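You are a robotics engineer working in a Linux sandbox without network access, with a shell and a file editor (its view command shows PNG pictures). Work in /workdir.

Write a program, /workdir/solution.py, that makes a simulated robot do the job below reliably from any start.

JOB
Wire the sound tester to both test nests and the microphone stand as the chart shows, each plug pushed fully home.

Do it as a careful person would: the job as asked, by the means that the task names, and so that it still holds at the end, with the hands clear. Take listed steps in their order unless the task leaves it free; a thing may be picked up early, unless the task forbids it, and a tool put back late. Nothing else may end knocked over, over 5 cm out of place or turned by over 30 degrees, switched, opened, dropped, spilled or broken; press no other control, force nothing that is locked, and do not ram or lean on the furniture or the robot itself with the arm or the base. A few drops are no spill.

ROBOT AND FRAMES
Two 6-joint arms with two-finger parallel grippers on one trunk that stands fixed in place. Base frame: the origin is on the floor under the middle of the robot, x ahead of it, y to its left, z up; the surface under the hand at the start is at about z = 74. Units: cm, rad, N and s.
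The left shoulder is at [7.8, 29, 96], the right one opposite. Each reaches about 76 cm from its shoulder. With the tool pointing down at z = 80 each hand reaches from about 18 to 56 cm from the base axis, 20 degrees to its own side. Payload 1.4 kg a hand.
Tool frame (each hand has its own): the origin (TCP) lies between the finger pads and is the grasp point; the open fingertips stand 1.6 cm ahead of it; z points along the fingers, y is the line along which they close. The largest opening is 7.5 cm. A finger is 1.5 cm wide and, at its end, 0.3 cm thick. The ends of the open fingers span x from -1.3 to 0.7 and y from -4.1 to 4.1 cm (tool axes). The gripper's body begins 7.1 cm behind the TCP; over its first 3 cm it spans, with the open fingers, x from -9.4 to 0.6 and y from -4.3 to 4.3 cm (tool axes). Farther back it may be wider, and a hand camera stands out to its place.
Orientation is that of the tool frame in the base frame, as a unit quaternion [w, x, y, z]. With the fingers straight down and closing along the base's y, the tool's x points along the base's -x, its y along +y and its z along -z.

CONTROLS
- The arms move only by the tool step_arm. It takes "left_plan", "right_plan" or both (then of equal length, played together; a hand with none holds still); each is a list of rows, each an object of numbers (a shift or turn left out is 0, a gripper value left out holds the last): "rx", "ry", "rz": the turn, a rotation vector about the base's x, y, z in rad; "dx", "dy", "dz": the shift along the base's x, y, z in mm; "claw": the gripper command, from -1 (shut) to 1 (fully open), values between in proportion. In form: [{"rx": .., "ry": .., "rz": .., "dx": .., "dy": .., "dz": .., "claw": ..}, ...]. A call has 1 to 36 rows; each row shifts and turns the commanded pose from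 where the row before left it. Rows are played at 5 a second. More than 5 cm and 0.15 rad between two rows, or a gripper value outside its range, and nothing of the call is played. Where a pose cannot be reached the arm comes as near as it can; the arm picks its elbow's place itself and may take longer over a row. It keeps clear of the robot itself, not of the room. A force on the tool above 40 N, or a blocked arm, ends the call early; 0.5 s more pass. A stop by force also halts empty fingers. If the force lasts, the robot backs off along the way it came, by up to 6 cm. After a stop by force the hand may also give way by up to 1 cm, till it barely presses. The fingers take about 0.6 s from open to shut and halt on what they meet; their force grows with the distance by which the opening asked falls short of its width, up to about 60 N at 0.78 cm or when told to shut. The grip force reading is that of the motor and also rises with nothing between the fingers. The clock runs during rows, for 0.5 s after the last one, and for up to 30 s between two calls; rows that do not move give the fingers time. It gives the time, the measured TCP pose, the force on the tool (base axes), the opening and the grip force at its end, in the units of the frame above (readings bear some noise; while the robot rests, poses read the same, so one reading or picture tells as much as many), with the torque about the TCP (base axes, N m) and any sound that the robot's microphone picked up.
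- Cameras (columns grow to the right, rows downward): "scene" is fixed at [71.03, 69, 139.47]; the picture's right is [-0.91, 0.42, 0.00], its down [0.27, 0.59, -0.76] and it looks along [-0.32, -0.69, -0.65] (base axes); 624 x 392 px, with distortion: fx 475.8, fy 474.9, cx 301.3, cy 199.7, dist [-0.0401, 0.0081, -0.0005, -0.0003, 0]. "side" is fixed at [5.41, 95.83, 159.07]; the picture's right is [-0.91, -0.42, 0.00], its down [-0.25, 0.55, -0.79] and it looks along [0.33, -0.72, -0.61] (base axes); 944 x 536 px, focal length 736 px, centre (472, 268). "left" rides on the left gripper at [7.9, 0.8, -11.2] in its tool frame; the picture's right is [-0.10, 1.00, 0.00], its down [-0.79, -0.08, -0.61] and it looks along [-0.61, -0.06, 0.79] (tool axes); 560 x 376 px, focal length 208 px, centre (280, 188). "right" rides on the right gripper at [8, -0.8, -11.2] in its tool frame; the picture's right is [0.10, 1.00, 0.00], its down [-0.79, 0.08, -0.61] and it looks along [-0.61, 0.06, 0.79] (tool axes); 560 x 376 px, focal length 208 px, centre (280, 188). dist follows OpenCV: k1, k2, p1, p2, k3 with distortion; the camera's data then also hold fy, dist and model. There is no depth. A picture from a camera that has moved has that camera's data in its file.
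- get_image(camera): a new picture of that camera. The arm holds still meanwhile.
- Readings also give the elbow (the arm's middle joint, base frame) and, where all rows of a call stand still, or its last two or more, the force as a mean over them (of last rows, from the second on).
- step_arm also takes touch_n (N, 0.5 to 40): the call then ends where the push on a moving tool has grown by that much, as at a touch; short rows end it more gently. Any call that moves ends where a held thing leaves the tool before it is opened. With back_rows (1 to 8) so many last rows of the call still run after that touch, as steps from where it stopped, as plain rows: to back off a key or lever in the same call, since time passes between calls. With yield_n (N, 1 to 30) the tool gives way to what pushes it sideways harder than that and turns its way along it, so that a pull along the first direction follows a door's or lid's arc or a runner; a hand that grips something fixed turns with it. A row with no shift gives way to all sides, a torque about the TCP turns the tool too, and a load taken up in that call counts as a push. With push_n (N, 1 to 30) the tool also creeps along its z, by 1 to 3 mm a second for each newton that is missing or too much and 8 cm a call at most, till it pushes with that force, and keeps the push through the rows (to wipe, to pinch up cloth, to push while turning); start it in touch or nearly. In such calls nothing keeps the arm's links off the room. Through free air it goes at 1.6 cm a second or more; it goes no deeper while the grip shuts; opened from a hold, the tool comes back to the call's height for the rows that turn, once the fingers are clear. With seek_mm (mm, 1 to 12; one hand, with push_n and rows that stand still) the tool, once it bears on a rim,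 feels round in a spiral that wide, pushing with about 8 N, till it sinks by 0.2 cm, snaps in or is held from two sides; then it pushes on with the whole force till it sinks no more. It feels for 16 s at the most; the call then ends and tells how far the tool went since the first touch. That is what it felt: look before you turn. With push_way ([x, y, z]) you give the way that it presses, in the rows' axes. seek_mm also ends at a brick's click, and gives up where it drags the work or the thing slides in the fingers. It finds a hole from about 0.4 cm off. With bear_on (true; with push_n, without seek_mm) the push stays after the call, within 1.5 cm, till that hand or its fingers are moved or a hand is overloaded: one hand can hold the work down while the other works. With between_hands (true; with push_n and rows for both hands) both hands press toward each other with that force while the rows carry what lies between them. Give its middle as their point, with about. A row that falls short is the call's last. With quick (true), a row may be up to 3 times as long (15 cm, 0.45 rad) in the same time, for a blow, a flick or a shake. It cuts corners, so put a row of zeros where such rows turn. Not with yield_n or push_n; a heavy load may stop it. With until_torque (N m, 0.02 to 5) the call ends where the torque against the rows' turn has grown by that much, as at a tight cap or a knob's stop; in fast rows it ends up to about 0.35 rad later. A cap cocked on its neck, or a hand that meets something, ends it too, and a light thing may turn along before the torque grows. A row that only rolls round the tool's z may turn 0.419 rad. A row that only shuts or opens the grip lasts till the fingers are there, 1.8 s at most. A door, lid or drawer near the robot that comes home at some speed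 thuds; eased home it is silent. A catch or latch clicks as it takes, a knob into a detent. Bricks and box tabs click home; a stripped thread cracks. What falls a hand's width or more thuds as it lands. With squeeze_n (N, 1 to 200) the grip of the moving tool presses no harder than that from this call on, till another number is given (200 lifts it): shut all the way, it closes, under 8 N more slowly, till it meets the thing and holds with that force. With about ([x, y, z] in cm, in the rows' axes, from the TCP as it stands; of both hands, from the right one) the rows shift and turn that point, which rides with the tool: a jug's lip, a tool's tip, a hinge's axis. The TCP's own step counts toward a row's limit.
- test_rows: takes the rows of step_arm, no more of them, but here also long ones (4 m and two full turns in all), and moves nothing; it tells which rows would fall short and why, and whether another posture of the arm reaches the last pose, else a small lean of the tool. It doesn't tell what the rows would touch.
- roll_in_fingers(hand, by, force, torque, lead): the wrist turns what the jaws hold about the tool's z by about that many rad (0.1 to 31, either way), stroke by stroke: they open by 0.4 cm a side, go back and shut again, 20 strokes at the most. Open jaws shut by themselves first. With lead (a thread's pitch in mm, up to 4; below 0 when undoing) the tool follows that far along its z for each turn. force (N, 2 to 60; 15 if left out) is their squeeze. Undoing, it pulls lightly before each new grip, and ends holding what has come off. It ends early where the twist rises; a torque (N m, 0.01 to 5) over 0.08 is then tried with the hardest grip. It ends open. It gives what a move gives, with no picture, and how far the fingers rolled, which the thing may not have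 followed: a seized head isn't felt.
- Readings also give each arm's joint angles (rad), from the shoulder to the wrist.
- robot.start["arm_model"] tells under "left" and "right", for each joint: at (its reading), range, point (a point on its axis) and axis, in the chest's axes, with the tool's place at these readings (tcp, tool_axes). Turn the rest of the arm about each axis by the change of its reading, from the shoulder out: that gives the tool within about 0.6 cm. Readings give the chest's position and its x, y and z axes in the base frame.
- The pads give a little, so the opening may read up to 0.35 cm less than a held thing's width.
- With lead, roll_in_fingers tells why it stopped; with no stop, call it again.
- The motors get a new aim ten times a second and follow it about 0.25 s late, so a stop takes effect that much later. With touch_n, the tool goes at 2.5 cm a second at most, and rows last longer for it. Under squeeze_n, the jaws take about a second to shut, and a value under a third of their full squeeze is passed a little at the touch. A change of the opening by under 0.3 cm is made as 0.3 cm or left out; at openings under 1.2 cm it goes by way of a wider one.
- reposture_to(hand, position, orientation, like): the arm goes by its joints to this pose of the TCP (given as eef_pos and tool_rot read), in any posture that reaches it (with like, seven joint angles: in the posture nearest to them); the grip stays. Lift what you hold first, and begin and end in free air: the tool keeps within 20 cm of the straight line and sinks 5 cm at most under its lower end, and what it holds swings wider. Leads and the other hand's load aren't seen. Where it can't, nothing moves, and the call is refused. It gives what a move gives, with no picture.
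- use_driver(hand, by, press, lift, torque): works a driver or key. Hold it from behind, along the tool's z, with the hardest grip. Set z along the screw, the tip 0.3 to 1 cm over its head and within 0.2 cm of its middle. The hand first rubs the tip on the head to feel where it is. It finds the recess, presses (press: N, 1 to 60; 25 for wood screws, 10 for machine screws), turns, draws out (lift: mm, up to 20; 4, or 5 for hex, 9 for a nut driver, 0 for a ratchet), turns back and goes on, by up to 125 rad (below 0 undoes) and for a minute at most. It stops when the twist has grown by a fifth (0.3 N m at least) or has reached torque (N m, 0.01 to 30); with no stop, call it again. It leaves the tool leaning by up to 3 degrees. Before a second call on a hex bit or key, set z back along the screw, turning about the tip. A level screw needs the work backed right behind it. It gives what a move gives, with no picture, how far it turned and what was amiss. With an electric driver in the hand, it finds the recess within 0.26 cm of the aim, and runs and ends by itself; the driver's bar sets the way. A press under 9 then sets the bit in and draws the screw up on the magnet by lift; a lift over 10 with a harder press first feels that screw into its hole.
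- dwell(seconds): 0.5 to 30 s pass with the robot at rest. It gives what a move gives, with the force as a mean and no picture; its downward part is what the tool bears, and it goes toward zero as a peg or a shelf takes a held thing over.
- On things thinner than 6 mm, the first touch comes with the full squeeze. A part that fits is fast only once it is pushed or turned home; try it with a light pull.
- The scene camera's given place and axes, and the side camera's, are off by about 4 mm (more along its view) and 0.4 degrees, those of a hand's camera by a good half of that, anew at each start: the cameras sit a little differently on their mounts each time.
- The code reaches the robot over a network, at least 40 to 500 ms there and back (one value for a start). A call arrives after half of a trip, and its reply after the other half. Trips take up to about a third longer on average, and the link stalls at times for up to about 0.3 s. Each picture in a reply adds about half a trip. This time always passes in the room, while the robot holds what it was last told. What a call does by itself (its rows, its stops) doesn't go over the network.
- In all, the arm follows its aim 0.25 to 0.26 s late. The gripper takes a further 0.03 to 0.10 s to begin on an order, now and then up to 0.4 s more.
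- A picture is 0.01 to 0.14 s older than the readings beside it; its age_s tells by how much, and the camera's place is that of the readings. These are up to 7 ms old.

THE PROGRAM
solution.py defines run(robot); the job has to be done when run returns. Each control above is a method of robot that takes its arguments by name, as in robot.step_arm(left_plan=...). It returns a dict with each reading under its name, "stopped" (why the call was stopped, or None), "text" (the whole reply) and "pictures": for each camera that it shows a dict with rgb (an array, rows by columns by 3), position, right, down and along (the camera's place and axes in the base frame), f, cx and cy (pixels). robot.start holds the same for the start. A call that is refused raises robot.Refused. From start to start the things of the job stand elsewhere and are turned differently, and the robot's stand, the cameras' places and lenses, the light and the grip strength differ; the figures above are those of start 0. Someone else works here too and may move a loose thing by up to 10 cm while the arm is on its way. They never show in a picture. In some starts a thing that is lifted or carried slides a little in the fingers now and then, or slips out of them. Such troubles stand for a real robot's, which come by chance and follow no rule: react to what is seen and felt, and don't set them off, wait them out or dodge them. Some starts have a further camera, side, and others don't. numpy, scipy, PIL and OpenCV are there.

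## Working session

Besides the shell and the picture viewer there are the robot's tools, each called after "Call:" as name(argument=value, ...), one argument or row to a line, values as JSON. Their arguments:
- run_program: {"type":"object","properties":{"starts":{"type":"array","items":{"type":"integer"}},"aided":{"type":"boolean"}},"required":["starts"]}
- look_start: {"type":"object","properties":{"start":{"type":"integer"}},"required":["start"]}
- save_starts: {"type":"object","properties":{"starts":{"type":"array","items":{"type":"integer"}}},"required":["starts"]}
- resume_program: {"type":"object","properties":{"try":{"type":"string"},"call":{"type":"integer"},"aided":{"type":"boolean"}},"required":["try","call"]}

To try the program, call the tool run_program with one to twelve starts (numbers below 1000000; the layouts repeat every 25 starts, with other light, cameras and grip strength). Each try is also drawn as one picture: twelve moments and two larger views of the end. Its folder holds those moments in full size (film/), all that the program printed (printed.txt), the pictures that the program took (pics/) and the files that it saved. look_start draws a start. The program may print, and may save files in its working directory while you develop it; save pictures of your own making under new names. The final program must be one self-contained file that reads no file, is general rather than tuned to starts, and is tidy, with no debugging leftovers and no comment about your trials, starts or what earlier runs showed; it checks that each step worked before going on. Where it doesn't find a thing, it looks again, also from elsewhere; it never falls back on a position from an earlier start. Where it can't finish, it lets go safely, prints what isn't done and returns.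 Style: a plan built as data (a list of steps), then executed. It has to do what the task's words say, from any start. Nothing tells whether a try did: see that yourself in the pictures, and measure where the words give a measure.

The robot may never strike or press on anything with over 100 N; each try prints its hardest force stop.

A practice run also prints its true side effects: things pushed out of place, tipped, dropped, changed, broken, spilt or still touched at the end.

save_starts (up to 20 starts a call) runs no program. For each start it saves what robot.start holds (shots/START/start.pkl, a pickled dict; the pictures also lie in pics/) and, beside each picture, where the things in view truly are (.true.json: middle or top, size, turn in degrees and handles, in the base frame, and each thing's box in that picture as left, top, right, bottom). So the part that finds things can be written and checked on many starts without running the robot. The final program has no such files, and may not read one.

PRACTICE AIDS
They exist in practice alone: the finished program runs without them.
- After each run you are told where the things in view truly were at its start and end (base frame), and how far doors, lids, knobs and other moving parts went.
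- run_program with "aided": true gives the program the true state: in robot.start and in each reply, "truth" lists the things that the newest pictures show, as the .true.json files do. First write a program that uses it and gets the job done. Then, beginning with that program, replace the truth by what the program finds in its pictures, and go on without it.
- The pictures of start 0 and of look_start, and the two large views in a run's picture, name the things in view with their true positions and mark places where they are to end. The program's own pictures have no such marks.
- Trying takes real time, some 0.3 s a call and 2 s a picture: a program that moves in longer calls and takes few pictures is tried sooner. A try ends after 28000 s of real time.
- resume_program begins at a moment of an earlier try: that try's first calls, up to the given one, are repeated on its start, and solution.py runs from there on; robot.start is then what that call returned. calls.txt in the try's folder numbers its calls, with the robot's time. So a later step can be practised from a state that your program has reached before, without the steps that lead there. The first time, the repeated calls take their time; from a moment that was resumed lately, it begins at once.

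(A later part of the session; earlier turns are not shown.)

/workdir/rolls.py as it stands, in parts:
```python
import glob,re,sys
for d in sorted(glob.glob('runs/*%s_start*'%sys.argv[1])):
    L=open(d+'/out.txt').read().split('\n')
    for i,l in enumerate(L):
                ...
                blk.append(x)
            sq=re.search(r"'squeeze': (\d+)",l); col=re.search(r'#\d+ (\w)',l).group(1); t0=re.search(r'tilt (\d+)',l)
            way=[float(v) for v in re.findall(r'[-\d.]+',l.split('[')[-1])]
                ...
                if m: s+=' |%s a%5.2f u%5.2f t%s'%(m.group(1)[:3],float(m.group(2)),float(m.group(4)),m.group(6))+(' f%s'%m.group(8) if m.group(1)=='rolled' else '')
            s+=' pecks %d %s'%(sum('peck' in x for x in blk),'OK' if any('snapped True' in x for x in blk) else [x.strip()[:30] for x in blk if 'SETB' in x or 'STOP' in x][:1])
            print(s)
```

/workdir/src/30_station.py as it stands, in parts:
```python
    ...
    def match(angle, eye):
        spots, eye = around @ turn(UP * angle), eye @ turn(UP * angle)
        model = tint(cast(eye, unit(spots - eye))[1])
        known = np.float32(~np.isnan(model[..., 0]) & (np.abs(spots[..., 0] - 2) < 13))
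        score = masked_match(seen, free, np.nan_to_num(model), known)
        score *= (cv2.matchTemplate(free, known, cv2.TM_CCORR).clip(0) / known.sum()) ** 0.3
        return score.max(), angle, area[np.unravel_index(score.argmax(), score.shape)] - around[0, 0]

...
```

Call:
run_program(
  starts=[7,10,11,12,13,14,15,16,17,18,19,20],
  aided=true,
)

```text
start 7: the program ran to its end; ended at 1088 s after 591 calls; force stops 1, the hardest at 42 N; side effects: none; picture: runs/013_start7/film.png
truly, at the start (base frame, cm): red lead middle [41.3, 29.2, 74.3]; red plug middle [34.4, 36.9, 74.6], turned -81.0 degrees; red plug middle [35.2, 31.8, 74.6], turned -81.0 degrees; white lead middle [33.0, 13.9, 74.3]; white plug middle [22.8, 18.0, 74.6], turned -98.0 degrees; white plug middle [22.1, 12.9, 74.6], turned -98.0 degrees; white lead middle [34.4, 2.3, 74.3]; white plug middle [23.0, 2.7, 74.6], turned -79.0 degrees; white plug middle [24.0, -2.4, 74.6], turned -79.0 degrees; red lead middle [41.4, -9.1, 74.2]; red plug middle [34.3, -5.2, 74.6], turned -109.0 degrees; red plug middle [32.6, -10.1, 74.6], turned -109.0 degrees; yellow lead middle [42.1, -20.8, 75.4]; yellow plug middle [33.2, -18.8, 74.7], turned -69.0 degrees; yellow plug middle [35.1, -23.6, 74.7], turned -69.0 degrees; test speaker middle [58.8, 28.0, 80.6], turned -90.0 degrees
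truly, at the end (base frame, cm): red lead middle [48.0, 15.1, 83.1]; red plug middle [48.0, 25.4, 79.7], turned -107.0 degrees; red plug middle [48.1, 15.0, 80.3], turned -109.0 degrees; white lead middle [48.6, 22.5, 85.0]; white plug middle [48.0, 30.6, 79.5], turned -135.0 degrees; white plug middle [48.0, 10.5, 80.1], turned -106.0 degrees; white lead middle [51.4, -6.7, 87.6]; white plug middle [48.0, 6.0, 80.1], turned -118.0 degrees; white plug middle [48.0, -18.6, 79.5], turned -24.0 degrees; red lead middle [51.0, -2.5, 86.6]; red plug middle [48.0, 1.5, 80.4], turned -127.0 degrees; red plug middle [48.0, -13.4, 79.7], turned -71.0 degrees; yellow lead middle [48.1, -16.8, 82.8]; yellow plug middle [48.0, -3.0, 79.3], turned 4.0 degrees; yellow plug middle [48.0, -28.2, 78.7], turned -80.0 degrees; test speaker middle [58.8, 28.0, 80.6], turned -90.0 degrees
stopped in row 5 (left hand): the force on the tool passed its limit at 42 N (the readings are from after the stop); the commanded pose is now the measured one

start 10: the program ran to its end; ended at 999 s after 652 calls; force stops 2, the hardest at 41 N; side effects: none; picture: runs/013_start10/film.png
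truly, at the start (base frame, cm): red lead middle [42.9, 34.8, 74.2]; red plug middle [32.3, 39.1, 74.6], turned -90.0 degrees; red plug middle [32.3, 33.9, 74.6], turned -90.0 degrees; white lead middle [45.2, 21.9, 74.3]; white plug middle [36.8, 25.2, 74.6], turned -110.0 degrees; white plug middle [35.0, 20.4, 74.6], turned -110.0 degrees; white lead middle [47.2, 10.8, 74.4]; white plug middle [41.7, 13.9, 74.6], turned -116.0 degrees; white plug middle [39.4, 9.3, 74.6], turned -116.0 degrees; red lead middle [39.5, 3.3, 74.3]; red plug middle [28.8, 6.2, 74.6], turned -76.0 degrees; red plug middle [30.1, 1.1, 74.6], turned -76.0 degrees; yellow lead middle [47.4, -13.6, 74.3]; yellow plug middle [40.0, -16.4, 74.7], turned -79.0 degrees; yellow plug middle [41.0, -21.4, 74.7], turned -79.0 degrees; test speaker middle [63.8, -6.0, 80.6], turned -90.0 degrees
truly, at the end (base frame, cm): red lead middle [58.0, 30.6, 82.5]; red plug middle [53.0, 35.4, 79.7], turned -80.0 degrees; red plug middle [53.0, 25.0, 80.3], turned 61.0 degrees; white lead middle [52.8, 32.8, 88.5]; white plug middle [53.0, 40.6, 79.5], turned -75.0 degrees; white plug middle [53.0, 20.5, 80.1], turned -99.0 degrees; white lead middle [51.1, 5.6, 82.2]; white plug middle [53.0, 16.0, 80.1], turned -112.0 degrees; white plug middle [53.0, -8.6, 79.5], turned 96.0 degrees; red lead middle [50.5, 1.9, 80.2]; red plug middle [53.0, 11.4, 80.4], turned 99.0 degrees; red plug middle [53.0, -3.4, 79.7], turned -125.0 degrees; yellow lead middle [53.6, -6.8, 87.1]; yellow plug middle [53.0, 7.0, 79.3], turned -50.0 degrees; yellow plug middle [53.0, -18.2, 78.7], turned -52.0 degrees; test speaker middle [63.8, 38.0, 80.6], turned -90.0 degrees
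stopped in row 5 (left hand): the force on the tool passed its limit at 41 N (the readings are from after the stop); the commanded pose is now the measured one
stopped in row 4 (left hand): the force on the tool passed its limit at 40 N (the readings are from after the stop); the commanded pose is now the measured one
tester AUDIO 2: the plug can't be laid on the bench
nest 2 AUDIO: the plug can't be laid on the bench

start 11: the program ran to its end; ended at 736 s after 410 calls; force stops 2, the hardest at 71 N; side effects: none; picture: runs/013_start11/film.png
truly, at the start (base frame, cm): red lead middle [37.7, 18.4, 74.3]; red plug middle [29.4, 25.8, 74.6], turned -118.0 degrees; red plug middle [26.9, 21.2, 74.6], turned -118.0 degrees; white lead middle [43.4, 8.1, 74.3]; white plug middle [33.0, 12.0, 74.6], turned -90.0 degrees; white plug middle [32.9, 6.9, 74.6], turned -90.0 degrees; white lead middle [39.2, -7.9, 74.4]; white plug middle [30.7, 0.6, 74.6], turned -126.0 degrees; white plug middle [29.0, -4.8, 74.6], turned -119.0 degrees; red lead middle [35.9, -15.0, 74.3]; red plug middle [26.0, -11.5, 74.6], turned -97.0 degrees; red plug middle [25.0, -16.4, 74.6], turned -96.0 degrees; yellow lead middle [42.1, -18.2, 74.4]; yellow plug middle [30.2, -21.0, 74.7], turned -64.0 degrees; yellow plug middle [32.5, -25.9, 74.7], turned -63.0 degrees; test speaker middle [63.8, -21.0, 80.6], turned -90.0 degrees
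truly, at the end (base frame, cm): red lead middle [59.2, 13.4, 84.8]; red plug middle [53.0, 20.4, 79.7], turned -101.0 degrees; red plug middle [53.0, 10.0, 80.4], turned -50.0 degrees; white lead middle [53.6, 13.7, 82.8]; white plug middle [53.0, 25.6, 79.5], turned 180.0 degrees; white plug middle [53.0, 5.5, 80.1], turned -121.0 degrees; white lead middle [54.4, -11.6, 85.9]; white plug middle [53.0, 1.0, 80.1], turned -56.0 degrees; white plug middle [53.0, -23.6, 79.5], turned -25.0 degrees; red lead middle [48.9, -16.5, 77.3]; red plug middle [53.0, -18.4, 79.7], turned -73.0 degrees; red plug middle [32.7, -18.7, 74.6], turned 86.0 degrees; yellow lead middle [54.3, -20.1, 81.7]; yellow plug middle [53.0, -8.0, 79.3], turned -110.0 degrees; yellow plug middle [53.0, -33.2, 78.7], turned -94.0 degrees
tester POWER 2: the fingers can't get down to the plug
tester POWER 2: the fingers can't get down to the plug
tester POWER 2: the fingers can't get down to the plug
tester POWER 2: stopped in row 4 (right hand): the force on the tool passed its limit at 58 N (the readings are from after the stop) (hand on the robot's body); the commanded pose is now the measured one
tester POWER 2: stopped in row 14 (right hand): the force on the tool passed its limit at 71 N (the readings are from after the stop) (hand on the robot's body); the commanded pose is now the measured one
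Not done: tester POWER 2

start 12: the program ran to its end; ended at 1928 s after 1070 calls; force stops 4, the hardest at 72 N; side effects: none; picture: runs/013_start12/film.png
truly, at the start (base frame, cm): red lead middle [46.3, 34.5, 74.2]; red plug middle [39.7, 39.9, 74.6], turned -116.0 degrees; red plug middle [37.5, 35.2, 74.6], turned -116.0 degrees; white lead middle [44.9, 21.0, 74.4]; white plug middle [35.5, 25.2, 74.6], turned -98.0 degrees; white plug middle [34.8, 20.1, 74.6], turned -98.0 degrees; white lead middle [37.9, 19.8, 74.3]; white plug middle [26.6, 20.8, 74.6], turned -82.0 degrees; white plug middle [27.3, 15.6, 74.6], turned -82.0 degrees; red lead middle [37.1, -3.9, 74.4]; red plug middle [29.7, 3.8, 74.6], turned -123.0 degrees; red plug middle [27.0, -0.4, 74.6], turned -120.0 degrees; yellow lead middle [42.1, -11.5, 74.4]; yellow plug middle [30.8, -12.3, 74.7], turned -68.0 degrees; yellow plug middle [30.7, -17.7, 74.7], turned -75.0 degrees; test speaker middle [63.8, -6.0, 80.6], turned -90.0 degrees
truly, at the end (base frame, cm): red lead middle [52.5, 31.5, 88.3]; red plug middle [53.1, 35.3, 79.8], turned -81.0 degrees; red plug middle [53.1, 25.0, 80.3], turned -84.0 degrees; white lead middle [53.6, 33.1, 83.4]; white plug middle [53.0, 40.6, 79.5], turned -18.0 degrees; white plug middle [53.0, 20.5, 80.1], turned -90.0 degrees; white lead middle [53.3, 5.3, 82.4]; white plug middle [53.0, -8.6, 79.5], turned -170.0 degrees; white plug middle [53.0, 16.0, 80.1], turned -101.0 degrees; red lead middle [50.5, 2.1, 80.1]; red plug middle [53.0, 11.5, 80.3], turned 94.0 degrees; red plug middle [53.0, -3.4, 79.7], turned -72.0 degrees; yellow lead middle [47.6, -8.1, 79.6]; yellow plug middle [34.2, -13.1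, 74.8], turned -31.0 degrees; yellow plug middle [53.0, -18.2, 78.7], turned -32.0 degrees; test speaker middle [63.8, 38.0, 80.6], turned -90.0 degrees
stopped in row 4 (right hand): the force on the tool passed its limit at 44 N (the readings are from after the stop); the commanded pose is now the measured one
tester MIC: stopped in row 13 (left hand): the force on the tool passed its limit at 52 N (the readings are from after the stop); the commanded pose is now the measured one
Not done: tester MIC
stopped in row 6 (left hand): the force on the tool passed its limit at 72 N (the readings are from after the stop); the commanded pose is now the measured one
stopped in row 3 (left hand): the force on the tool passed its limit at 42 N (the readings are from after the stop); the commanded pose is now the measured one
nest 1 AUDIO: the plug can't be laid on the bench

start 13: the program ran to its end; ended at 990 s after 546 calls; force stops 1, the hardest at 45 N; side effects: none; picture: runs/013_start13/film.png
truly, at the start (base frame, cm): red lead middle [40.3, 31.6, 74.3]; red plug middle [33.3, 40.4, 74.6], turned -100.0 degrees; red plug middle [32.3, 35.4, 74.6], turned -100.0 degrees; white lead middle [36.9, 14.7, 74.3]; white plug middle [26.3, 18.6, 74.6], turned -97.0 degrees; white plug middle [26.3, 13.5, 74.6], turned -98.0 degrees; white lead middle [33.2, 8.2, 74.4]; white plug middle [21.8, 7.1, 74.6], turned -72.0 degrees; white plug middle [23.5, 2.2, 74.6], turned -71.0 degrees; red lead middle [33.5, -13.6, 74.3]; red plug middle [24.7, -7.5, 74.6], turned -111.0 degrees; red plug middle [22.8, -12.3, 74.6], turned -111.0 degrees; yellow lead middle [39.6, -25.1, 74.3]; yellow plug middle [28.7, -22.2, 74.7], turned -92.0 degrees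; yellow plug middle [28.5, -27.4, 74.7], turned -92.0 degrees; test speaker middle [58.8, -11.0, 80.6], turned -90.0 degrees
truly, at the end (base frame, cm): red lead middle [52.1, 20.5, 85.6]; red plug middle [48.0, 30.4, 79.7], turned -80.0 degrees; red plug middle [48.0, 20.0, 80.4], turned -98.0 degrees; white lead middle [46.4, 23.3, 81.2]; white plug middle [48.0, 15.5, 80.1], turned -112.0 degrees; white plug middle [48.0, 35.6, 79.5], turned -23.0 degrees; white lead middle [47.2, -4.0, 80.3]; white plug middle [40.6, 7.9, 74.6], turned -169.0 degrees; white plug middle [48.0, -13.6, 79.5], turned -51.0 degrees; red lead middle [53.3, -0.5, 86.7]; red plug middle [48.0, 6.5, 80.3], turned -167.0 degrees; red plug middle [48.0, -8.4, 79.7], turned -69.0 degrees; yellow lead middle [49.6, -10.1, 82.6]; yellow plug middle [48.0, 2.0, 79.3], turned -96.0 degrees; yellow plug middle [48.0, -23.2, 78.7], turned -84.0 degrees; test speaker middle [58.8, 33.0, 80.6], turned -90.0 degrees
tester AUDIO 2: the plug has got away
tester AUDIO 2: the fingers can't get down to the plug
tester AUDIO 2: the plug has got away
stopped in row 4 (left hand): the force on the tool passed its limit at 45 N (the readings are from after the stop); the commanded pose is now the measured one
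tester AUDIO 2: the plug has got away
Not done: tester AUDIO 2
nest 2 AUDIO: the plug can't be laid on the bench

start 14: the program ran to its end; ended at 1268 s after 764 calls; force stops 1, the hardest at 40 N; side effects: none; picture: runs/013_start14/film.png
truly, at the start (base frame, cm): red lead middle [46.1, 31.3, 74.3]; red plug middle [38.2, 37.3, 74.6], turned -67.0 degrees; red plug middle [40.2, 32.5, 74.6], turned -67.0 degrees; white lead middle [37.5, 14.0, 74.3]; white plug middle [29.3, 21.4, 74.6], turned -118.0 degrees; white plug middle [26.9, 16.8, 74.6], turned -118.0 degrees; white lead middle [48.5, 7.8, 77.9]; white plug middle [38.7, 10.6, 74.6], turned -70.0 degrees; white plug middle [40.5, 5.7, 74.6], turned -70.0 degrees; red lead middle [37.0, -2.0, 74.3]; red plug middle [28.2, 4.2, 74.6], turned -111.0 degrees; red plug middle [26.4, -0.6, 74.6], turned -111.0 degrees; yellow lead middle [39.5, -14.0, 74.3]; yellow plug middle [27.7, -11.1, 74.7], turned -92.0 degrees; yellow plug middle [27.5, -16.3, 74.7], turned -92.0 degrees; test speaker middle [63.8, 33.0, 80.6], turned -90.0 degrees
truly, at the end (base frame, cm): red lead middle [53.6, 19.9, 83.3]; red plug middle [53.0, 30.4, 79.7], turned -79.0 degrees; red plug middle [53.0, 20.1, 80.4], turned -115.0 degrees; white lead middle [51.8, 23.1, 81.2]; white plug middle [53.0, 35.6, 79.5], turned 87.0 degrees; white plug middle [53.0, 15.5, 80.1], turned -108.0 degrees; white lead middle [45.7, 3.9, 78.4]; white plug middle [53.0, 11.0, 80.1], turned 176.0 degrees; white plug middle [30.2, 5.3, 74.6], turned -85.0 degrees; red lead middle [58.0, -0.5, 82.0]; red plug middle [52.9, 6.5, 80.3], turned -57.0 degrees; red plug middle [53.0, -8.4, 79.7], turned -1.0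 degrees; yellow lead middle [56.8, -10.8, 84.4]; yellow plug middle [53.0, 2.0, 79.3], turned 156.0 degrees; yellow plug middle [53.0, -23.2, 78.7], turned -72.0 degrees; test speaker middle [63.8, 33.0, 80.6], turned -90.0 degrees
stopped in row 7 (left hand): the force on the tool passed its limit at 40 N (the readings are from after the stop); the commanded pose is now the measured one
nest 2 AUDIO: the plug can't be laid on the bench
nest 2 AUDIO: the plug has got away
nest 2 AUDIO: the plug has got away
nest 2 AUDIO: the plug has got away
nest 2 AUDIO: the plug has got away
Not done: nest 2 AUDIO

start 15: the program ran to its end; ended at 937 s after 545 calls; force stops 0; side effects: none; picture: runs/013_start15/film.png
truly, at the start (base frame, cm): red lead middle [46.3, 15.0, 74.3]; red plug middle [37.5, 17.1, 74.6], turned -57.0 degrees; red plug middle [40.4, 12.8, 74.6], turned -57.0 degrees; white lead middle [36.1, 4.2, 74.4]; white plug middle [26.7, 10.0, 74.6], turned -110.0 degrees; white plug middle [25.3, 5.0, 74.6], turned -106.0 degrees; white lead middle [38.3, -3.5, 74.4]; white plug middle [27.7, -2.9, 74.6], turned -80.0 degrees; white plug middle [27.2, -7.9, 74.6], turned -79.0 degrees; red lead middle [47.4, -19.5, 74.2]; red plug middle [40.5, -17.2, 74.6], turned -92.0 degrees; red plug middle [40.4, -22.4, 74.6], turned -92.0 degrees; yellow lead middle [42.6, -31.4, 74.3]; yellow plug middle [32.5, -30.3, 74.7], turned -99.0 degrees; yellow plug middle [31.7, -35.4, 74.7], turned -99.0 degrees; test speaker middle [63.8, -26.0, 80.6], turned -90.0 degrees
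truly, at the end (base frame, cm): red lead middle [54.5, 5.7, 83.9]; red plug middle [53.0, 15.4, 79.8], turned -103.0 degrees; red plug middle [53.0, 5.1, 80.3], turned -122.0 degrees; white lead middle [51.2, 7.9, 80.8]; white plug middle [53.0, 20.5, 79.5], turned 118.0 degrees; white plug middle [53.0, 0.5, 80.1], turned -133.0 degrees; white lead middle [52.0, -12.3, 82.4]; white plug middle [48.0, 6.1, 75.7], turned -139.0 degrees; white plug middle [53.0, -28.6, 79.5], turned -79.0 degrees; red lead middle [52.7, -13.6, 86.3]; red plug middle [53.0, -8.6, 80.5], turned -67.0 degrees; red plug middle [53.0, -23.4, 79.7], turned -88.0 degrees; yellow lead middle [54.6, -24.1, 86.0]; yellow plug middle [53.0, -13.0, 79.3], turned -73.0 degrees; yellow plug middle [53.0, -38.2, 78.7], turned -101.0 degrees; test speaker middle [63.8, -26.0, 80.6], turned -90.0 degrees
tester AUDIO 2: the plug has got away
tester AUDIO 2: the fingers can't get down to the plug
tester AUDIO 2: the plug has got away
tester AUDIO 2: the plug can't be laid on the bench
tester AUDIO 2: the plug has got away
Not done: tester AUDIO 2
nest 2 AUDIO: the fingers can't get down to the plug
nest 2 AUDIO: the fingers can't get down to the plug
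nest 2 AUDIO: the plug can't be laid on the bench
nest 2 AUDIO: the plug has got away

start 16: the program ran to its end; ended at 831 s after 514 calls; force stops 0; side effects: none; picture: runs/013_start16/film.png
truly, at the start (base frame, cm): red lead middle [43.6, 33.9, 74.2]; red plug middle [32.7, 36.3, 74.6], turned -75.0 degrees; red plug middle [34.1, 31.3, 74.6], turned -75.0 degrees; white lead middle [45.4, 21.7, 74.3]; white plug middle [35.8, 22.7, 74.6], turned -82.0 degrees; white plug middle [36.5, 17.6, 74.6], turned -82.0 degrees; white lead middle [36.6, 10.1, 74.3]; white plug middle [25.5, 12.8, 74.6], turned -91.0 degrees; white plug middle [25.5, 7.7, 74.6], turned -91.0 degrees; red lead middle [39.4, -6.2, 74.3]; red plug middle [31.3, 0.8, 74.6], turned -117.0 degrees; red plug middle [29.0, -3.8, 74.6], turned -117.0 degrees; yellow lead middle [47.3, -12.9, 74.4]; yellow plug middle [40.9, -16.1, 74.7], turned -95.0 degrees; yellow plug middle [40.4, -21.2, 74.7], turned -95.0 degrees; test speaker middle [63.8, -6.0, 80.6], turned -90.0 degrees
truly, at the end (base frame, cm): red lead middle [58.2, 28.3, 83.2]; red plug middle [53.0, 35.4, 79.7], turned -79.0 degrees; red plug middle [52.9, 25.0, 80.4], turned -56.0 degrees; white lead middle [46.9, 16.9, 78.9]; white plug middle [53.0, 20.5, 80.1], turned -101.0 degrees; white plug middle [33.6, 24.5, 74.7], turned -111.0 degrees; white lead middle [56.9, 3.4, 87.3]; white plug middle [53.0, 16.0, 80.1], turned -104.0 degrees; white plug middle [53.0, -8.6, 79.5], turned -39.0 degrees; red lead middle [52.3, 2.0, 80.4]; red plug middle [52.9, 11.5, 80.4], turned -161.0 degrees; red plug middle [53.0, -3.4, 79.7], turned -51.0 degrees; yellow lead middle [55.4, -3.9, 82.7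]; yellow plug middle [53.0, 7.0, 79.3], turned -60.0 degrees; yellow plug middle [53.0, -18.2, 78.7], turned -71.0 degrees; test speaker middle [63.8, 38.0, 80.6], turned -90.0 degrees
nest 1 AUDIO: the plug has got away
nest 1 AUDIO: the plug has got away
nest 1 AUDIO: the plug can't be laid on the bench
nest 1 AUDIO: the plug has got away
nest 1 AUDIO: the plug has got away
Not done: nest 1 AUDIO

start 17: the program ran to its end; ended at 942 s after 629 calls; force stops 1, the hardest at 40 N; side effects: none; picture: runs/013_start17/film.png
truly, at the start (base frame, cm): red lead middle [41.8, 19.8, 74.2]; red plug middle [33.2, 22.7, 74.6], turned -69.0 degrees; red plug middle [35.0, 17.9, 74.6], turned -69.0 degrees; white lead middle [41.3, 5.8, 74.3]; white plug middle [34.7, 8.6, 74.6], turned -110.0 degrees; white plug middle [32.9, 3.8, 74.6], turned -110.0 degrees; white lead middle [29.2, 4.3, 74.3]; white plug middle [21.0, 10.4, 74.6], turned -64.0 degrees; white plug middle [23.2, 5.7, 74.6], turned -64.0 degrees; red lead middle [39.7, -14.7, 74.3]; red plug middle [29.5, -13.6, 74.6], turned -79.0 degrees; red plug middle [30.5, -18.7, 74.6], turned -79.0 degrees; yellow lead middle [42.4, -42.4, 74.1]; yellow plug middle [34.4, -33.2, 74.7], turned -128.0 degrees; yellow plug middle [31.3, -37.3, 74.7], turned -128.0 degrees; test speaker middle [58.8, -21.0, 80.6], turned -90.0 degrees
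truly, at the end (base frame, cm): red lead middle [49.5, 10.7, 84.1]; red plug middle [48.0, 20.4, 79.7], turned -105.0 degrees; red plug middle [48.0, 10.0, 80.3], turned -113.0 degrees; white lead middle [46.1, -10.1, 82.6]; white plug middle [48.0, 1.0, 80.1], turned -116.0 degrees; white plug middle [48.0, -23.6, 79.5], turned 40.0 degrees; white lead middle [45.5, 15.6, 80.4]; white plug middle [48.0, 5.5, 80.1], turned -119.0 degrees; white plug middle [48.0, 25.6, 79.5], turned -109.0 degrees; red lead middle [48.3, -14.5, 81.6]; red plug middle [48.0, -18.4, 79.7], turned -74.0 degrees; red plug middle [48.0, -3.6, 80.3], turned -47.0 degrees; yellow lead middle [47.3, -22.1, 82.0]; yellow plug middle [48.0, -8.0, 79.3], turned 147.0 degrees; yellow plug middle [48.0, -33.2, 78.7], turned -93.0 degrees; test speaker middle [58.8, 23.0, 80.6], turned -90.0 degrees
stopped in row 4 (right hand): the force on the tool passed its limit at 40 N (the readings are from after the stop); the commanded pose is now the measured one
tester MIC: the plug can't be laid on the bench

start 18: the program ran to its end; ended at 861 s after 542 calls; force stops 0; side effects: none; picture: runs/013_start18/film.png
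truly, at the start (base frame, cm): red lead middle [47.3, 38.9, 74.2]; red plug middle [37.2, 34.1, 74.6], turned -51.0 degrees; red plug middle [40.4, 30.1, 74.6], turned -51.0 degrees; white lead middle [45.4, 12.1, 74.3]; white plug middle [37.1, 15.8, 74.6], turned -109.0 degrees; white plug middle [35.5, 10.9, 74.6], turned -109.0 degrees; white lead middle [35.8, -0.2, 74.2]; white plug middle [25.0, 2.6, 74.6], turned -96.0 degrees; white plug middle [24.4, -2.5, 74.6], turned -96.0 degrees; red lead middle [45.4, -9.5, 74.3]; red plug middle [37.6, -5.7, 74.6], turned -113.0 degrees; red plug middle [35.6, -10.5, 74.6], turned -113.0 degrees; yellow lead middle [45.8, -22.5, 74.3]; yellow plug middle [36.5, -25.2, 74.7], turned -70.0 degrees; yellow plug middle [38.2, -30.0, 74.7], turned -70.0 degrees; test speaker middle [63.8, 28.0, 80.6], turned -90.0 degrees
truly, at the end (base frame, cm): red lead middle [51.8, 22.9, 80.1]; red plug middle [53.0, 25.4, 79.7], turned -97.0 degrees; red plug middle [53.0, 15.0, 80.3], turned 26.0 degrees; white lead middle [55.1, 22.7, 87.9]; white plug middle [53.0, 30.6, 79.6], turned -89.0 degrees; white plug middle [53.0, 10.5, 80.1], turned -113.0 degrees; white lead middle [51.5, -9.0, 83.6]; white plug middle [53.0, 6.0, 80.1], turned -117.0 degrees; white plug middle [52.1, -23.9, 76.0], turned -45.0 degrees; red lead middle [54.4, -3.3, 88.5]; red plug middle [53.0, 1.5, 80.3], turned -112.0 degrees; red plug middle [53.0, -13.4, 79.7], turned -80.0 degrees; yellow lead middle [53.3, -16.3, 87.9]; yellow plug middle [53.0, -3.0, 79.3], turned -68.0 degrees; yellow plug middle [53.0, -28.2, 78.7], turned -80.0 degrees; test speaker middle [63.8, 28.0, 80.6], turned -90.0 degrees
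stopped in row 6 (right hand): the held thing left the tool; the commanded pose is now the measured one
nest 2 AUDIO: the plug has slipped out
Not done: nest 2 AUDIO

start 19: the program ran to its end; ended at 869 s after 522 calls; force stops 0; side effects: none; picture: runs/013_start19/film.png
truly, at the start (base frame, cm): red lead middle [38.2, 31.3, 74.3]; red plug middle [30.0, 38.8, 74.6], turned -119.0 degrees; red plug middle [27.5, 34.3, 74.6], turned -119.0 degrees; white lead middle [41.8, 19.5, 74.3]; white plug middle [35.1, 22.0, 74.6], turned -114.0 degrees; white plug middle [33.0, 17.3, 74.6], turned -114.0 degrees; white lead middle [38.1, 9.7, 74.2]; white plug middle [27.1, 11.8, 74.6], turned -83.0 degrees; white plug middle [27.7, 6.7, 74.6], turned -83.0 degrees; red lead middle [30.5, 2.0, 74.3]; red plug middle [19.9, 0.6, 74.6], turned -68.0 degrees; red plug middle [21.8, -4.3, 74.6], turned -69.0 degrees; yellow lead middle [38.2, -13.8, 74.3]; yellow plug middle [26.9, -17.8, 74.7], turned -63.0 degrees; yellow plug middle [29.3, -22.4, 74.7], turned -63.0 degrees; test speaker middle [58.8, 38.0, 80.6], turned -90.0 degrees
truly, at the end (base frame, cm): red lead middle [54.1, 29.8, 83.7]; red plug middle [48.0, 35.4, 79.7], turned -85.0 degrees; red plug middle [47.9, 25.0, 80.3], turned -19.0 degrees; white lead middle [46.8, 31.9, 88.0]; white plug middle [48.0, 40.6, 79.5], turned -58.0 degrees; white plug middle [48.0, 20.5, 80.1], turned -106.0 degrees; white lead middle [46.4, 3.7, 87.3]; white plug middle [48.0, -8.6, 79.5], turned 107.0 degrees; white plug middle [48.0, 16.0, 80.1], turned -111.0 degrees; red lead middle [53.0, 4.7, 87.2]; red plug middle [48.0, 11.5, 80.4], turned -158.0 degrees; red plug middle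 [48.0, -3.4, 79.7], turned -63.0 degrees; yellow lead middle [52.0, -5.5, 87.2]; yellow plug middle [48.0, 7.0, 79.3], turned -142.0 degrees; yellow plug middle [48.0, -18.2, 78.7], turned -79.0 degrees; test speaker middle [58.8, 38.0, 80.6], turned -90.0 degrees
tester AUDIO 1: the plug can't be laid on the bench

start 20: the program ran to its end; ended at 1364 s after 710 calls; force stops 1, the hardest at 77 N; side effects: none; picture: runs/013_start20/film.png
truly, at the start (base frame, cm): red lead middle [47.0, 20.7, 74.2]; red plug middle [39.5, 25.7, 74.6], turned -82.0 degrees; red plug middle [40.3, 20.6, 74.6], turned -82.0 degrees; white lead middle [43.6, 4.6, 74.3]; white plug middle [35.4, 8.4, 74.6], turned -124.0 degrees; white plug middle [32.6, 4.1, 74.6], turned -124.0 degrees; white lead middle [46.8, -4.6, 74.2]; white plug middle [39.0, -0.4, 74.6], turned -86.0 degrees; white plug middle [39.4, -5.6, 74.6], turned -86.0 degrees; red lead middle [33.6, -6.7, 74.3]; red plug middle [25.0, 0.5, 74.6], turned -97.0 degrees; red plug middle [24.4, -4.7, 74.6], turned -97.0 degrees; yellow lead middle [46.9, -26.0, 74.3]; yellow plug middle [39.3, -23.4, 74.7], turned -107.0 degrees; yellow plug middle [37.7, -28.3, 74.7], turned -107.0 degrees; test speaker middle [63.8, 23.0, 80.6], turned -90.0 degrees
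truly, at the end (base frame, cm): red lead middle [51.9, 11.8, 86.4]; red plug middle [53.0, 20.4, 79.7], turned -101.0 degrees; red plug middle [53.1, 10.1, 80.4], turned -126.0 degrees; white lead middle [53.3, 18.1, 83.1]; white plug middle [53.0, 25.6, 79.5], turned -45.0 degrees; white plug middle [53.0, 5.5, 80.1], turned -48.0 degrees; white lead middle [53.3, -11.9, 86.7]; white plug middle [53.0, 1.0, 80.1], turned -125.0 degrees; white plug middle [53.0, -23.6, 79.5], turned -91.0 degrees; red lead middle [58.5, -12.2, 83.5]; red plug middle [53.0, -3.5, 80.3], turned -57.0 degrees; red plug middle [52.9, -18.4, 79.8], turned -54.0 degrees; yellow lead middle [53.7, -20.5, 87.4]; yellow plug middle [53.0, -8.0, 79.3], turned -51.0 degrees; yellow plug middle [53.0, -33.2, 78.7], turned -98.0 degrees; test speaker middle [63.8, -21.0, 80.6], turned -90.0 degrees
nest 2 POWER: the plug has got away
nest 2 POWER: the plug has got away
stopped in row 4 (left hand): the force on the tool passed its limit at 77 N (the readings are from after the stop); the commanded pose is now the measured one
nest 1 AUDIO: the plug can't be laid on the bench
```

```bash
cd /workdir && cat > att.py <<'E'
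"att.py run [starts] [all]: one line for each attempt that wasn't clean"
import glob,re,sys,math
for d in sorted(glob.glob('runs/*%s_start*'%sys.argv[1]),key=lambda d:int(d.split('start')[1])):
    st=d.split('start')[1]
    if len(sys.argv)>2 and sys.argv[2]!='-' and st not in sys.argv[2].split(','): continue
    clean=0
    for b in open(d+'/out.txt').read().split('== ')[1:]:
        L=b.split('\n'); name=L[0].split(' t=')[0].replace('tester','T').replace('nest ','N').replace('AUDIO','A').replace('POWER','P').replace(' ','')
        s=''
        for x in L:
            m=re.match(r' +(roll|direct|relocate) (\w)\w+ (\S+) (\w+) #(\d+) \w\((.*?)\)',x)
            if m:
                s+='%s %s %s%s #%s (%s)'%(m.group(1)[:3],m.group(2),m.group(3),'P'*(m.group(4)=='True'),m.group(5),m.group(6)); t=re.search(r'tilt (\d+)',x); s+=' t'+t.group(1) if t else ''
                if '->' in x:
                    v=[float(v) for v in re.findall(r'-?[\d.]+',x.split('->')[1])]; s+='>(%.0f,%.0f,%.0f)'%(v[0],v[1],math.degrees(math.atan2(-v[4],-v[3])))
            m=re.match(r' +contact \[(.*?)\]',x)
            if m: v=[float(v) for v in m.group(1).split()]; s+=' c%.1f'%v[2]+('/%.1f'%math.hypot(*v[:2]))*(math.hypot(*v[:2])>.45)
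            m=re.match(r' +shut (\S+)',x)
            if m: s+=' o'+m.group(1)
            m=re.match(r' +(down|regrip) #(\d+) along (\S+) aside (\S+) up (\S+) yaw (\S+) tilt (\d+) op (\S+)',x)
            if m: s+=' |%s a%.1f u%.1f t%s'%(m.group(1)[0],float(m.group(3)),float(m.group(5)),m.group(7))
        T=re.findall(r'sh (\S+) e(\d+).*true-est \[(.*?)\] tilt (\d+)',b)
        pk=b.count('peck'); ok='snapped True' in b
        if len(T)>2: s+=' |sh%s e%s x%s t%s pk%d'%(T[2][0],T[2][1],T[2][2].split()[0],T[2][3],pk)
        ev=[re.sub(r'stopped in row|the force on the tool passed its limit at|\(the readings.*|the plug |the fingers ','',x.strip())[:44] for x in L if 'SETBACK' in x or x.startswith('STOP') or ('TEXT' in x and 'snap' not in x and 'stopped' not in x)]
        if ok and pk<3 and not ev and len(sys.argv)<4: clean+=1; continue
        print(st,name,s,'OK' if ok else '',';'.join(ev[:2]).replace('SETBACK','!'))
    print(st,'clean',clean)
E
python3 att.py 013
```

```text
7 standMIC rol r 0.0 #183 (-15.3,-26.5,29) t90>(-26,-22,0) c-0.1 o1.33 c-0.1 |d a0.1 u0.0 t90 |r a-0.5 u0.3 t97 |sh-0.27 e32 x-0.35 t9 pk10  
7 TA1 dir l -0.6 #387 (-27.2,7.1,-8) t90 c0.3 o1.09 |sh-0.05 e16 x0.06 t0 pk1  STOP 413  5 (left hand):  42 N 
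7 clean 10
10 TP2 rol l 0.0 #106 (-16.6,-11.2,-32) t90>(-28,-20,14) c-0.2 o1.06 c-0.2 |d a-0.1 u-0.0 t90 |r a-0.5 u0.2 t99 |sh-0.35 e45 x-0.06 t10 pk3  STOP 171  5 (left hand):  41 N 
10 standMIC rol r 0.0 #223 (-12.3,-37.6,11) t90>(-22,-32,0) c-0.2 o1.32 c-0.1 |d a0.0 u0.0 t90 |r a0.1 u0.0 t87 |sh0.45 e33 x0.56 t3 pk4 OK 
10 N1A rol l 0.0 #404 (-17.2,10.3,-8) t78>(-28,10,-14) c-0.1 o1.08 c-0.1 |d a-0.1 u0.2 t79 |r a-0.8 u-0.0 t90 |sh-0.10 e30 x0.08 t2 pk2  STOP 453  4 (left hand):  40 N 
10 TA2 rol l 0.3 #459 (-12.4,-1.4,-26) t90>(-29,0,-14) c-0.1 o1.06 c2.3  ! can't be laid on the bench
10 N2A rol r 0.3 #516 (-14.8,-7.5,38) t80>(-28,-18,14) c-0.1 o1.06 c2.2  ! can't be laid on the bench
10 N2A rol r 0.0 #540 (-19.9,-15.5,44) t88>(-28,-6,-14) c-0.1 o1.06 c-0.0 |d a-0.2 u0.1 t88 |r a-0.5 u0.2 t96 |sh-0.07 e32 x-0.2 t5 pk6 OK 
10 clean 7
11 TP2 rol r 0.0 #110 (-21.9,-19.7,0) t90>(-29,-20,0) c1.2  ! can't get down to the plug
11 TP2 rol r 0.3 #125 (-21.9,-19.8,0) t90>(-22,-16,0) c1.0  ! can't get down to the plug
11 TP2 rol r -0.3 #140 (-21.9,-19.8,1) t90>(-22,-16,0) c0.6/0.7  ! can't get down to the plug
11 TP2 rol r 0.6 #155 (-21.8,-19.6,-2) t90>(-22,-16,0)  STOP 158  4 (right hand):  58 N ;!  4 (right hand):  58 N 
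11 TP2 rol r 0.9 #164 (-21.8,-19.6,-3) t90>(-28,-18,0)  STOP 165  14 (right hand):  71 N ;!  14 (right hand):  71 N 
11 clean 9
12 N1P rol l 0.0 #15 (-14.5,24.6,-26) t90>(-22,20,0) c-0.1 o1.09 c0.0 |d a-0.1 u0.2 t82 |r a-0.5 u-0.0 t90 |sh-0.27 e33 x0.26 t1 pk3 OK 
12 standMIC rol r 0.0 #198 (-17.4,-29.9,42) t90>(-22,-36,43) c-0.1 o1.34 c-0.2 |d a-0.1 u0.0 t90 |r a-4.1 u0.0 t90 |sh0.00 e8 x0.1 t1 pk1  STOP 243  4 (right hand):  44 N 
12 standMIC rol r 0.0 #251 (-18.4,-34.4,10) t82>(-20,-30,0) c-0.2 o1.34 c-0.1 |d a0.2 u0.1 t82 |r a-0.1 u0.5 t101 |sh-0.05 e36 x-0.46 t12 pk10  
12 TMIC rol l 0.0 #418 (-20.2,-26.6,11) t90>(-23,-34,43) c-0.2 o1.34 c-0.0 |d a-0.3 u0.0 t90 |r a-2.5 u0.0 t90 |sh0.00 e29 x0.03 t1 pk1  
12 TMIC rel l 0.6P #476 (-19.0,-32.9,60) t90>(-18,-24,29) c0.2 o1.29  
12 TMIC   STOP 489  13 (left hand):  52 N ;!  13 (left hand):  52 N 
12 TMIC rol l 0.0 #495 (-17.1,-23.6,41) t90>(-24,-20,14) c-0.2 o1.34 c-0.1 |d a0.2 u0.0 t90 |r a-0.2 u0.7 t107 |sh0.13 e44 x-0.66 t18 pk10  
12 TMIC rol l 0.0 #643 (-24.1,-20.2,27) t88>(-23,-32,43) c-0.0 o1.34 c0.1 |d a-0.1 u0.0 t88 |r a-0.7 u0.6 t103 |sh-0.12 e39 x-0.46 t13 pk10  
12 N1A rol l 0.0 #824 (-19.0,10.0,-19) t72>(-28,10,0) c-0.1 o1.09 c-0.1 |d a0.1 u0.4 t72 |r a-1.7 u0.2 t83 |sh0.00 e19 x-0.04 t6 pk1  STOP 858  6 (left hand):  72 N 
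12 N1A rol l 0.0 #866 (-23.9,9.3,25) t72>(-29,10,0) c-0.0 o1.09 c-0.1 |d a-0.1 u0.4 t72 |r a-3.0 u0.3 t72 |sh0.00 e27 x-0.23 t14 pk1  STOP 908  3 (left hand):  42 N 
12 N1A rol l 0.3 #916 (-22.7,9.4,37) t72>(-28,10,0) c0.0 o1.06 c2.2/0.6  ! can't be laid on the bench
12 clean 8
13 TA2 rol l 0.0 #324 (-21.4,0.7,34) t90>(-29,-2,29) c-0.0 o1.10 c0.0 |d a-0.0 u-0.0 t90 |r a-6.9 u-0.0 t90  ! has got away
13 TA2 rol l 0.3 #347 (-22.3,0.6,28) t90>(-29,0,14) c2.6  ! can't get down to the plug
13 TA2 rol l -0.3 #364 (-22.3,0.6,28) t90>(-29,-6,29) c0.1 o1.10 c0.2 |d a-0.2 u-0.0 t91 |r a-8.1 u-0.0 t90  ! has got away
13 TA2 rol l 0.0 #389 (-15.6,-1.9,39) t81>(-17,-16,57) c-0.0 o1.09 c0.2 |d a0.4 u0.2 t83 |r a-2.5 u-0.0 t90 |sh0.00 e7 x0. t1 pk1  STOP 436  4 (left hand):  45 N 
13 TA2 rol l 0.0 #445 (-18.7,-0.0,18) t90>(-29,-4,14) c-0.1 o1.09 c0.0 |d a-0.2 u-0.0 t90 |r a-6.5 u-0.0 t90  ! has got away
13 N2A rol r 0.3 #470 (-9.6,-6.1,30) t58>(-24,-18,29) c-0.1 o1.08 c2.2  ! can't be laid on the bench
13 clean 9
14 standMIC dir r -0.6 #188 (-25.9,-22.1,-1) t90 c0.2 o1.34 |sh0.05 e13 x0. t1 pk1  
14 N1A rol l 0.0 #344 (-21.6,11.9,-6) t90>(-28,10,-14) c0.1 o1.08 c0.1 |d a-0.2 u-0.0 t90 |r a-2.7 u-0.0 t90 |sh0.00 e42 x0.22 t1 pk1  
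14 N1A rol l 0.0 #391 (-23.8,8.6,17) t90>(-29,8,0) c0.1 o1.08 c0.2 |d a-0.2 u-0.0 t90 |r a-0.6 u0.3 t100 |sh-0.02 e37 x-0.03 t10 pk6  STOP 476  7 (left hand):  40 N 
14 TA2 rol l 0.0 #482 (-15.5,-1.5,22) t89>(-29,0,0) c0.1 o1.08 c0.1 |d a-0.3 u-0.0 t90 |r a-3.1 u0.1 t95 |sh0.00 e13 x0.04 t7 pk1  
14 TA2 rol l 0.0 #543 (-23.1,-1.5,20) t90>(-29,-4,14) c0.1 o1.06 c0.2 |d a-0.3 u-0.0 t90 |r a-2.9 u-0.0 t90 |sh0.00 e18 x0.15 t2 pk1  
14 N2A rol r 0.3 #636 (-9.7,-5.7,2) t81>(-28,-12,14) c-0.1 o1.06 c2.3/0.7  ! can't be laid on the bench
14 N2A rol r 0.0 #660 (-21.1,-9.1,9) t90>(-29,-8,0) c-0.1 o1.06 c0.4 |d a0.0 u0.4 t90 |r a-6.9 u-0.0 t90  ! has got away
14 N2A rol r 0.0 #682 (-22.1,-6.6,1) t90>(-29,-6,0) c-0.1 o1.08 c0.4 |d a-0.1 u0.3 t90 |r a-6.6 u-0.0 t90  ! has got away
14 N2A rol r -0.3 #707 (-22.4,-5.1,-2) t90>(-29,0,-14) c-0.0 o1.08 c0.1 |d a-0.3 u-0.0 t90 |r a-7.3 u-0.0 t90  ! has got away
14 N2A rol r 0.0 #732 (-21.8,-1.1,-13) t90>(-29,-6,0) c-0.2 o1.08 c0.1 |d a-0.2 u0.2 t90 |r a-4.9 u-0.0 t90  ! has got away
14 clean 8
15 TA2 rol r 0.0 #318 (-20.3,4.1,11) t90>(-29,0,14) c-0.1 o1.08 c-0.0 |d a-0.2 u-0.0 t90 |r a-6.9 u-0.0 t90  ! has got away
15 TA2 dir l -0.6 #341 (-22.3,2.0,10) t90 c0.7  ! can't get down to the plug
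15 TA2 rol r 0.0 #358 (-22.2,2.1,11) t90>(-29,0,14) c-0.0 o1.05 c0.0 |d a-0.3 u-0.0 t90 |r a-6.7 u-0.0 t90  ! has got away
15 TA2 rol r 0.3 #379 (-22.6,2.1,10) t90>(-29,0,14) c-0.0 o1.05 c2.4  ! can't be laid on the bench
15 TA2 rol r 0.0 #400 (-22.7,3.3,28) t90>(-29,-2,29) c-0.1 o1.08 c-0.2 |d a-0.2 u-0.0 t90 |r a-9.1 u-0.0 t90  ! has got away
15 N2A rol r 0.0 #424 (-19.3,1.8,22) t90>(-26,-4,29) c1.0  ! can't get down to the plug
15 N2A rol r 0.3 #441 (-19.4,1.8,22) t90>(-26,-4,29) c0.9  ! can't get down to the plug
15 N2A rol r 0.6 #455 (-19.3,1.9,22) t90>(-26,-4,29) c0.2/0.6 o1.05 c3.5/3.0  ! can't be laid on the bench
15 N2A rol r 0.0 #478 (-19.6,-0.4,29) t90>(-28,-8,43) c-0.1 o1.05 c-0.1 |d a-0.5 u-0.0 t90 |r a-8.0 u-0.0 t90  ! has got away
15 clean 9
16 N1A rol l 0.0 #305 (-16.9,0.0,-7) t75>(-28,10,-14) c-0.2 o1.07 c-0.1 |d a0.3 u0.3 t75 |r a-6.4 u0.1 t85  ! has got away
16 N1A rol l 0.0 #328 (-21.2,8.8,-25) t82>(-28,10,-14) c-0.1 o1.05 c-0.1 |d a0.1 u0.2 t82 |r a-5.8 u0.1 t87  ! has got away
16 N1A rol l 0.3 #349 (-21.5,9.6,-29) t86>(-28,10,-14) c-0.1 o1.05 c2.8/0.8  ! can't be laid on the bench
16 N1A rol l -0.3 #370 (-20.9,8.6,-28) t85>(-28,10,-14) c-0.0 o1.09 c-0.0 |d a-0.1 u0.1 t85 |r a-5.1 u0.1 t84  ! has got away
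16 N1A rol l -0.3 #393 (-22.5,9.0,-19) t83>(-28,10,-14) c-0.0 o1.09 c-0.0 |d a-0.0 u0.1 t83 |r a-5.5 u0.1 t87  ! has got away
16 clean 9
17 TP2 rol r 0.0 #131 (-18.6,-20.5,-9) t82>(-24,-22,0) c-0.2 o1.05 c-0.1 |d a0.4 u0.2 t83 |r a-1.6 u0.1 t88 |sh-0.80 e18 x-0.11 t1 pk1  STOP 168  4 (right hand):  40 N 
17 TMIC rol r 0.3 #247 (-13.3,-32.9,-21) t90>(-20,-24,-14) c-0.1 o1.30 c1.1  ! can't be laid on the bench
17 N2A rol r 0.0 #442 (-16.5,3.0,7) t81>(-28,0,0) c-0.1 o1.06 c0.3 |d a-0.2 u0.5 t80 |r a-1.1 u0.2 t81 |sh-0.47 e30 x0.04 t7 pk10  
17 clean 10
18 N1P dir l -0.6 #13 (-16.8,27.3,39) t90 c-0.0 o1.09 |sh0.00 e28 x0.28 t0 pk3 OK 
18 TP2 rol l 0.0 #164 (-16.6,-11.2,-11) t77>(-28,-12,0) c0.2 o1.07 c0.3 |d a0.3 u0.3 t78 |r a-0.7 u-0.0 t90 |sh-0.10 e39 x0.52 t3 pk5 OK 
18 N2A rol r 0.0 #477 (-24.0,-7.5,0) t90>(-28,0,0) c-0.2 o1.07 c0.1 |d a0.2 u0.2 t90 |r a-1.6 u-0.0 t90 |sh-0.80 e7 x0.68 t4 pk1  STOP 513  6 (right hand): the held thing lef;! has slipped out
18 N2A   
18 clean 7
19 TMIC rel r 0.0 #205 (-21.8,-33.5,13) t90>(-17,-16,0) c-0.1 o1.31  
19 TA1 rol l 0.0 #265 (-16.1,1.8,-23) t90>(-23,8,-29) c-0.2/0.5 o1.06 c-0.1/1.0  ! can't be laid on the bench
19 N2A rel l 0.0 #414 (-22.4,-2.9,21) t90>(-18,-18,29) c-0.1 o1.06  
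19 N2A rol r 0.0 #429 (-18.6,-18.2,50) t90>(-28,-20,29) c-0.1 o1.08 c-0.1 |d a0.2 u-0.0 t90 |r a-2.2 u-0.0 t90 |sh0.00 e24 x0.08 t3 pk1  
19 clean 10
20 N2P rol r 0.0 #134 (-18.1,-8.6,6) t83>(-23,-20,29) c-0.2 o1.07 c-0.2 |d a0.1 u0.2 t83 |r a-2.7 u-0.0 t88 |sh0.00 e17 x-0.02 t1 pk1  
20 N2P rol r 0.0 #181 (-19.4,-18.0,39) t67>(-23,-22,29) c-0.2 o1.07 c-0.2 |d a-0.0 u0.5 t68 |r a-2.1 u0.4 t74 |sh0.00 e10 x-0.34 t14 pk1  
20 N2P rol r 0.0 #226 (-19.7,-20.0,46) t67>(-24,-22,29) c-0.2 o1.07 c-0.2 |d a-0.2 u0.5 t68 |r a-4.6 u0.4 t73  ! has got away
20 N2P rol r 0.3 #247 (-20.5,-19.5,25) t67>(-24,-18,29) c-0.2 o1.07 c0.4 |d a-0.0 u1.1 t68 |r a-4.5 u0.2 t82  ! has got away
20 N1A rol l 0.0 #440 (-18.6,8.4,-41) t72>(-26,10,-14) c-0.0 o1.07 c0.0 |d a0.1 u0.3 t72 |r a-2.2 u0.1 t83 |sh0.00 e27 x0.02 t5 pk1  STOP 477  4 (left hand):  77 N 
20 N1A rol l 0.0 #485 (-23.4,9.9,17) t72>(-29,10,0) c0.0 o1.07 c0.1 |d a-0.1 u0.4 t71 |r a-3.2 u0.4 t70 |sh0.00 e18 x-0.3 t19 pk1  
20 N1A rol l 0.3 #537 (-22.0,9.6,39) t72>(-28,10,-14) c-0.1 o1.07 c2.4  ! can't be laid on the bench
20 clean 10
```

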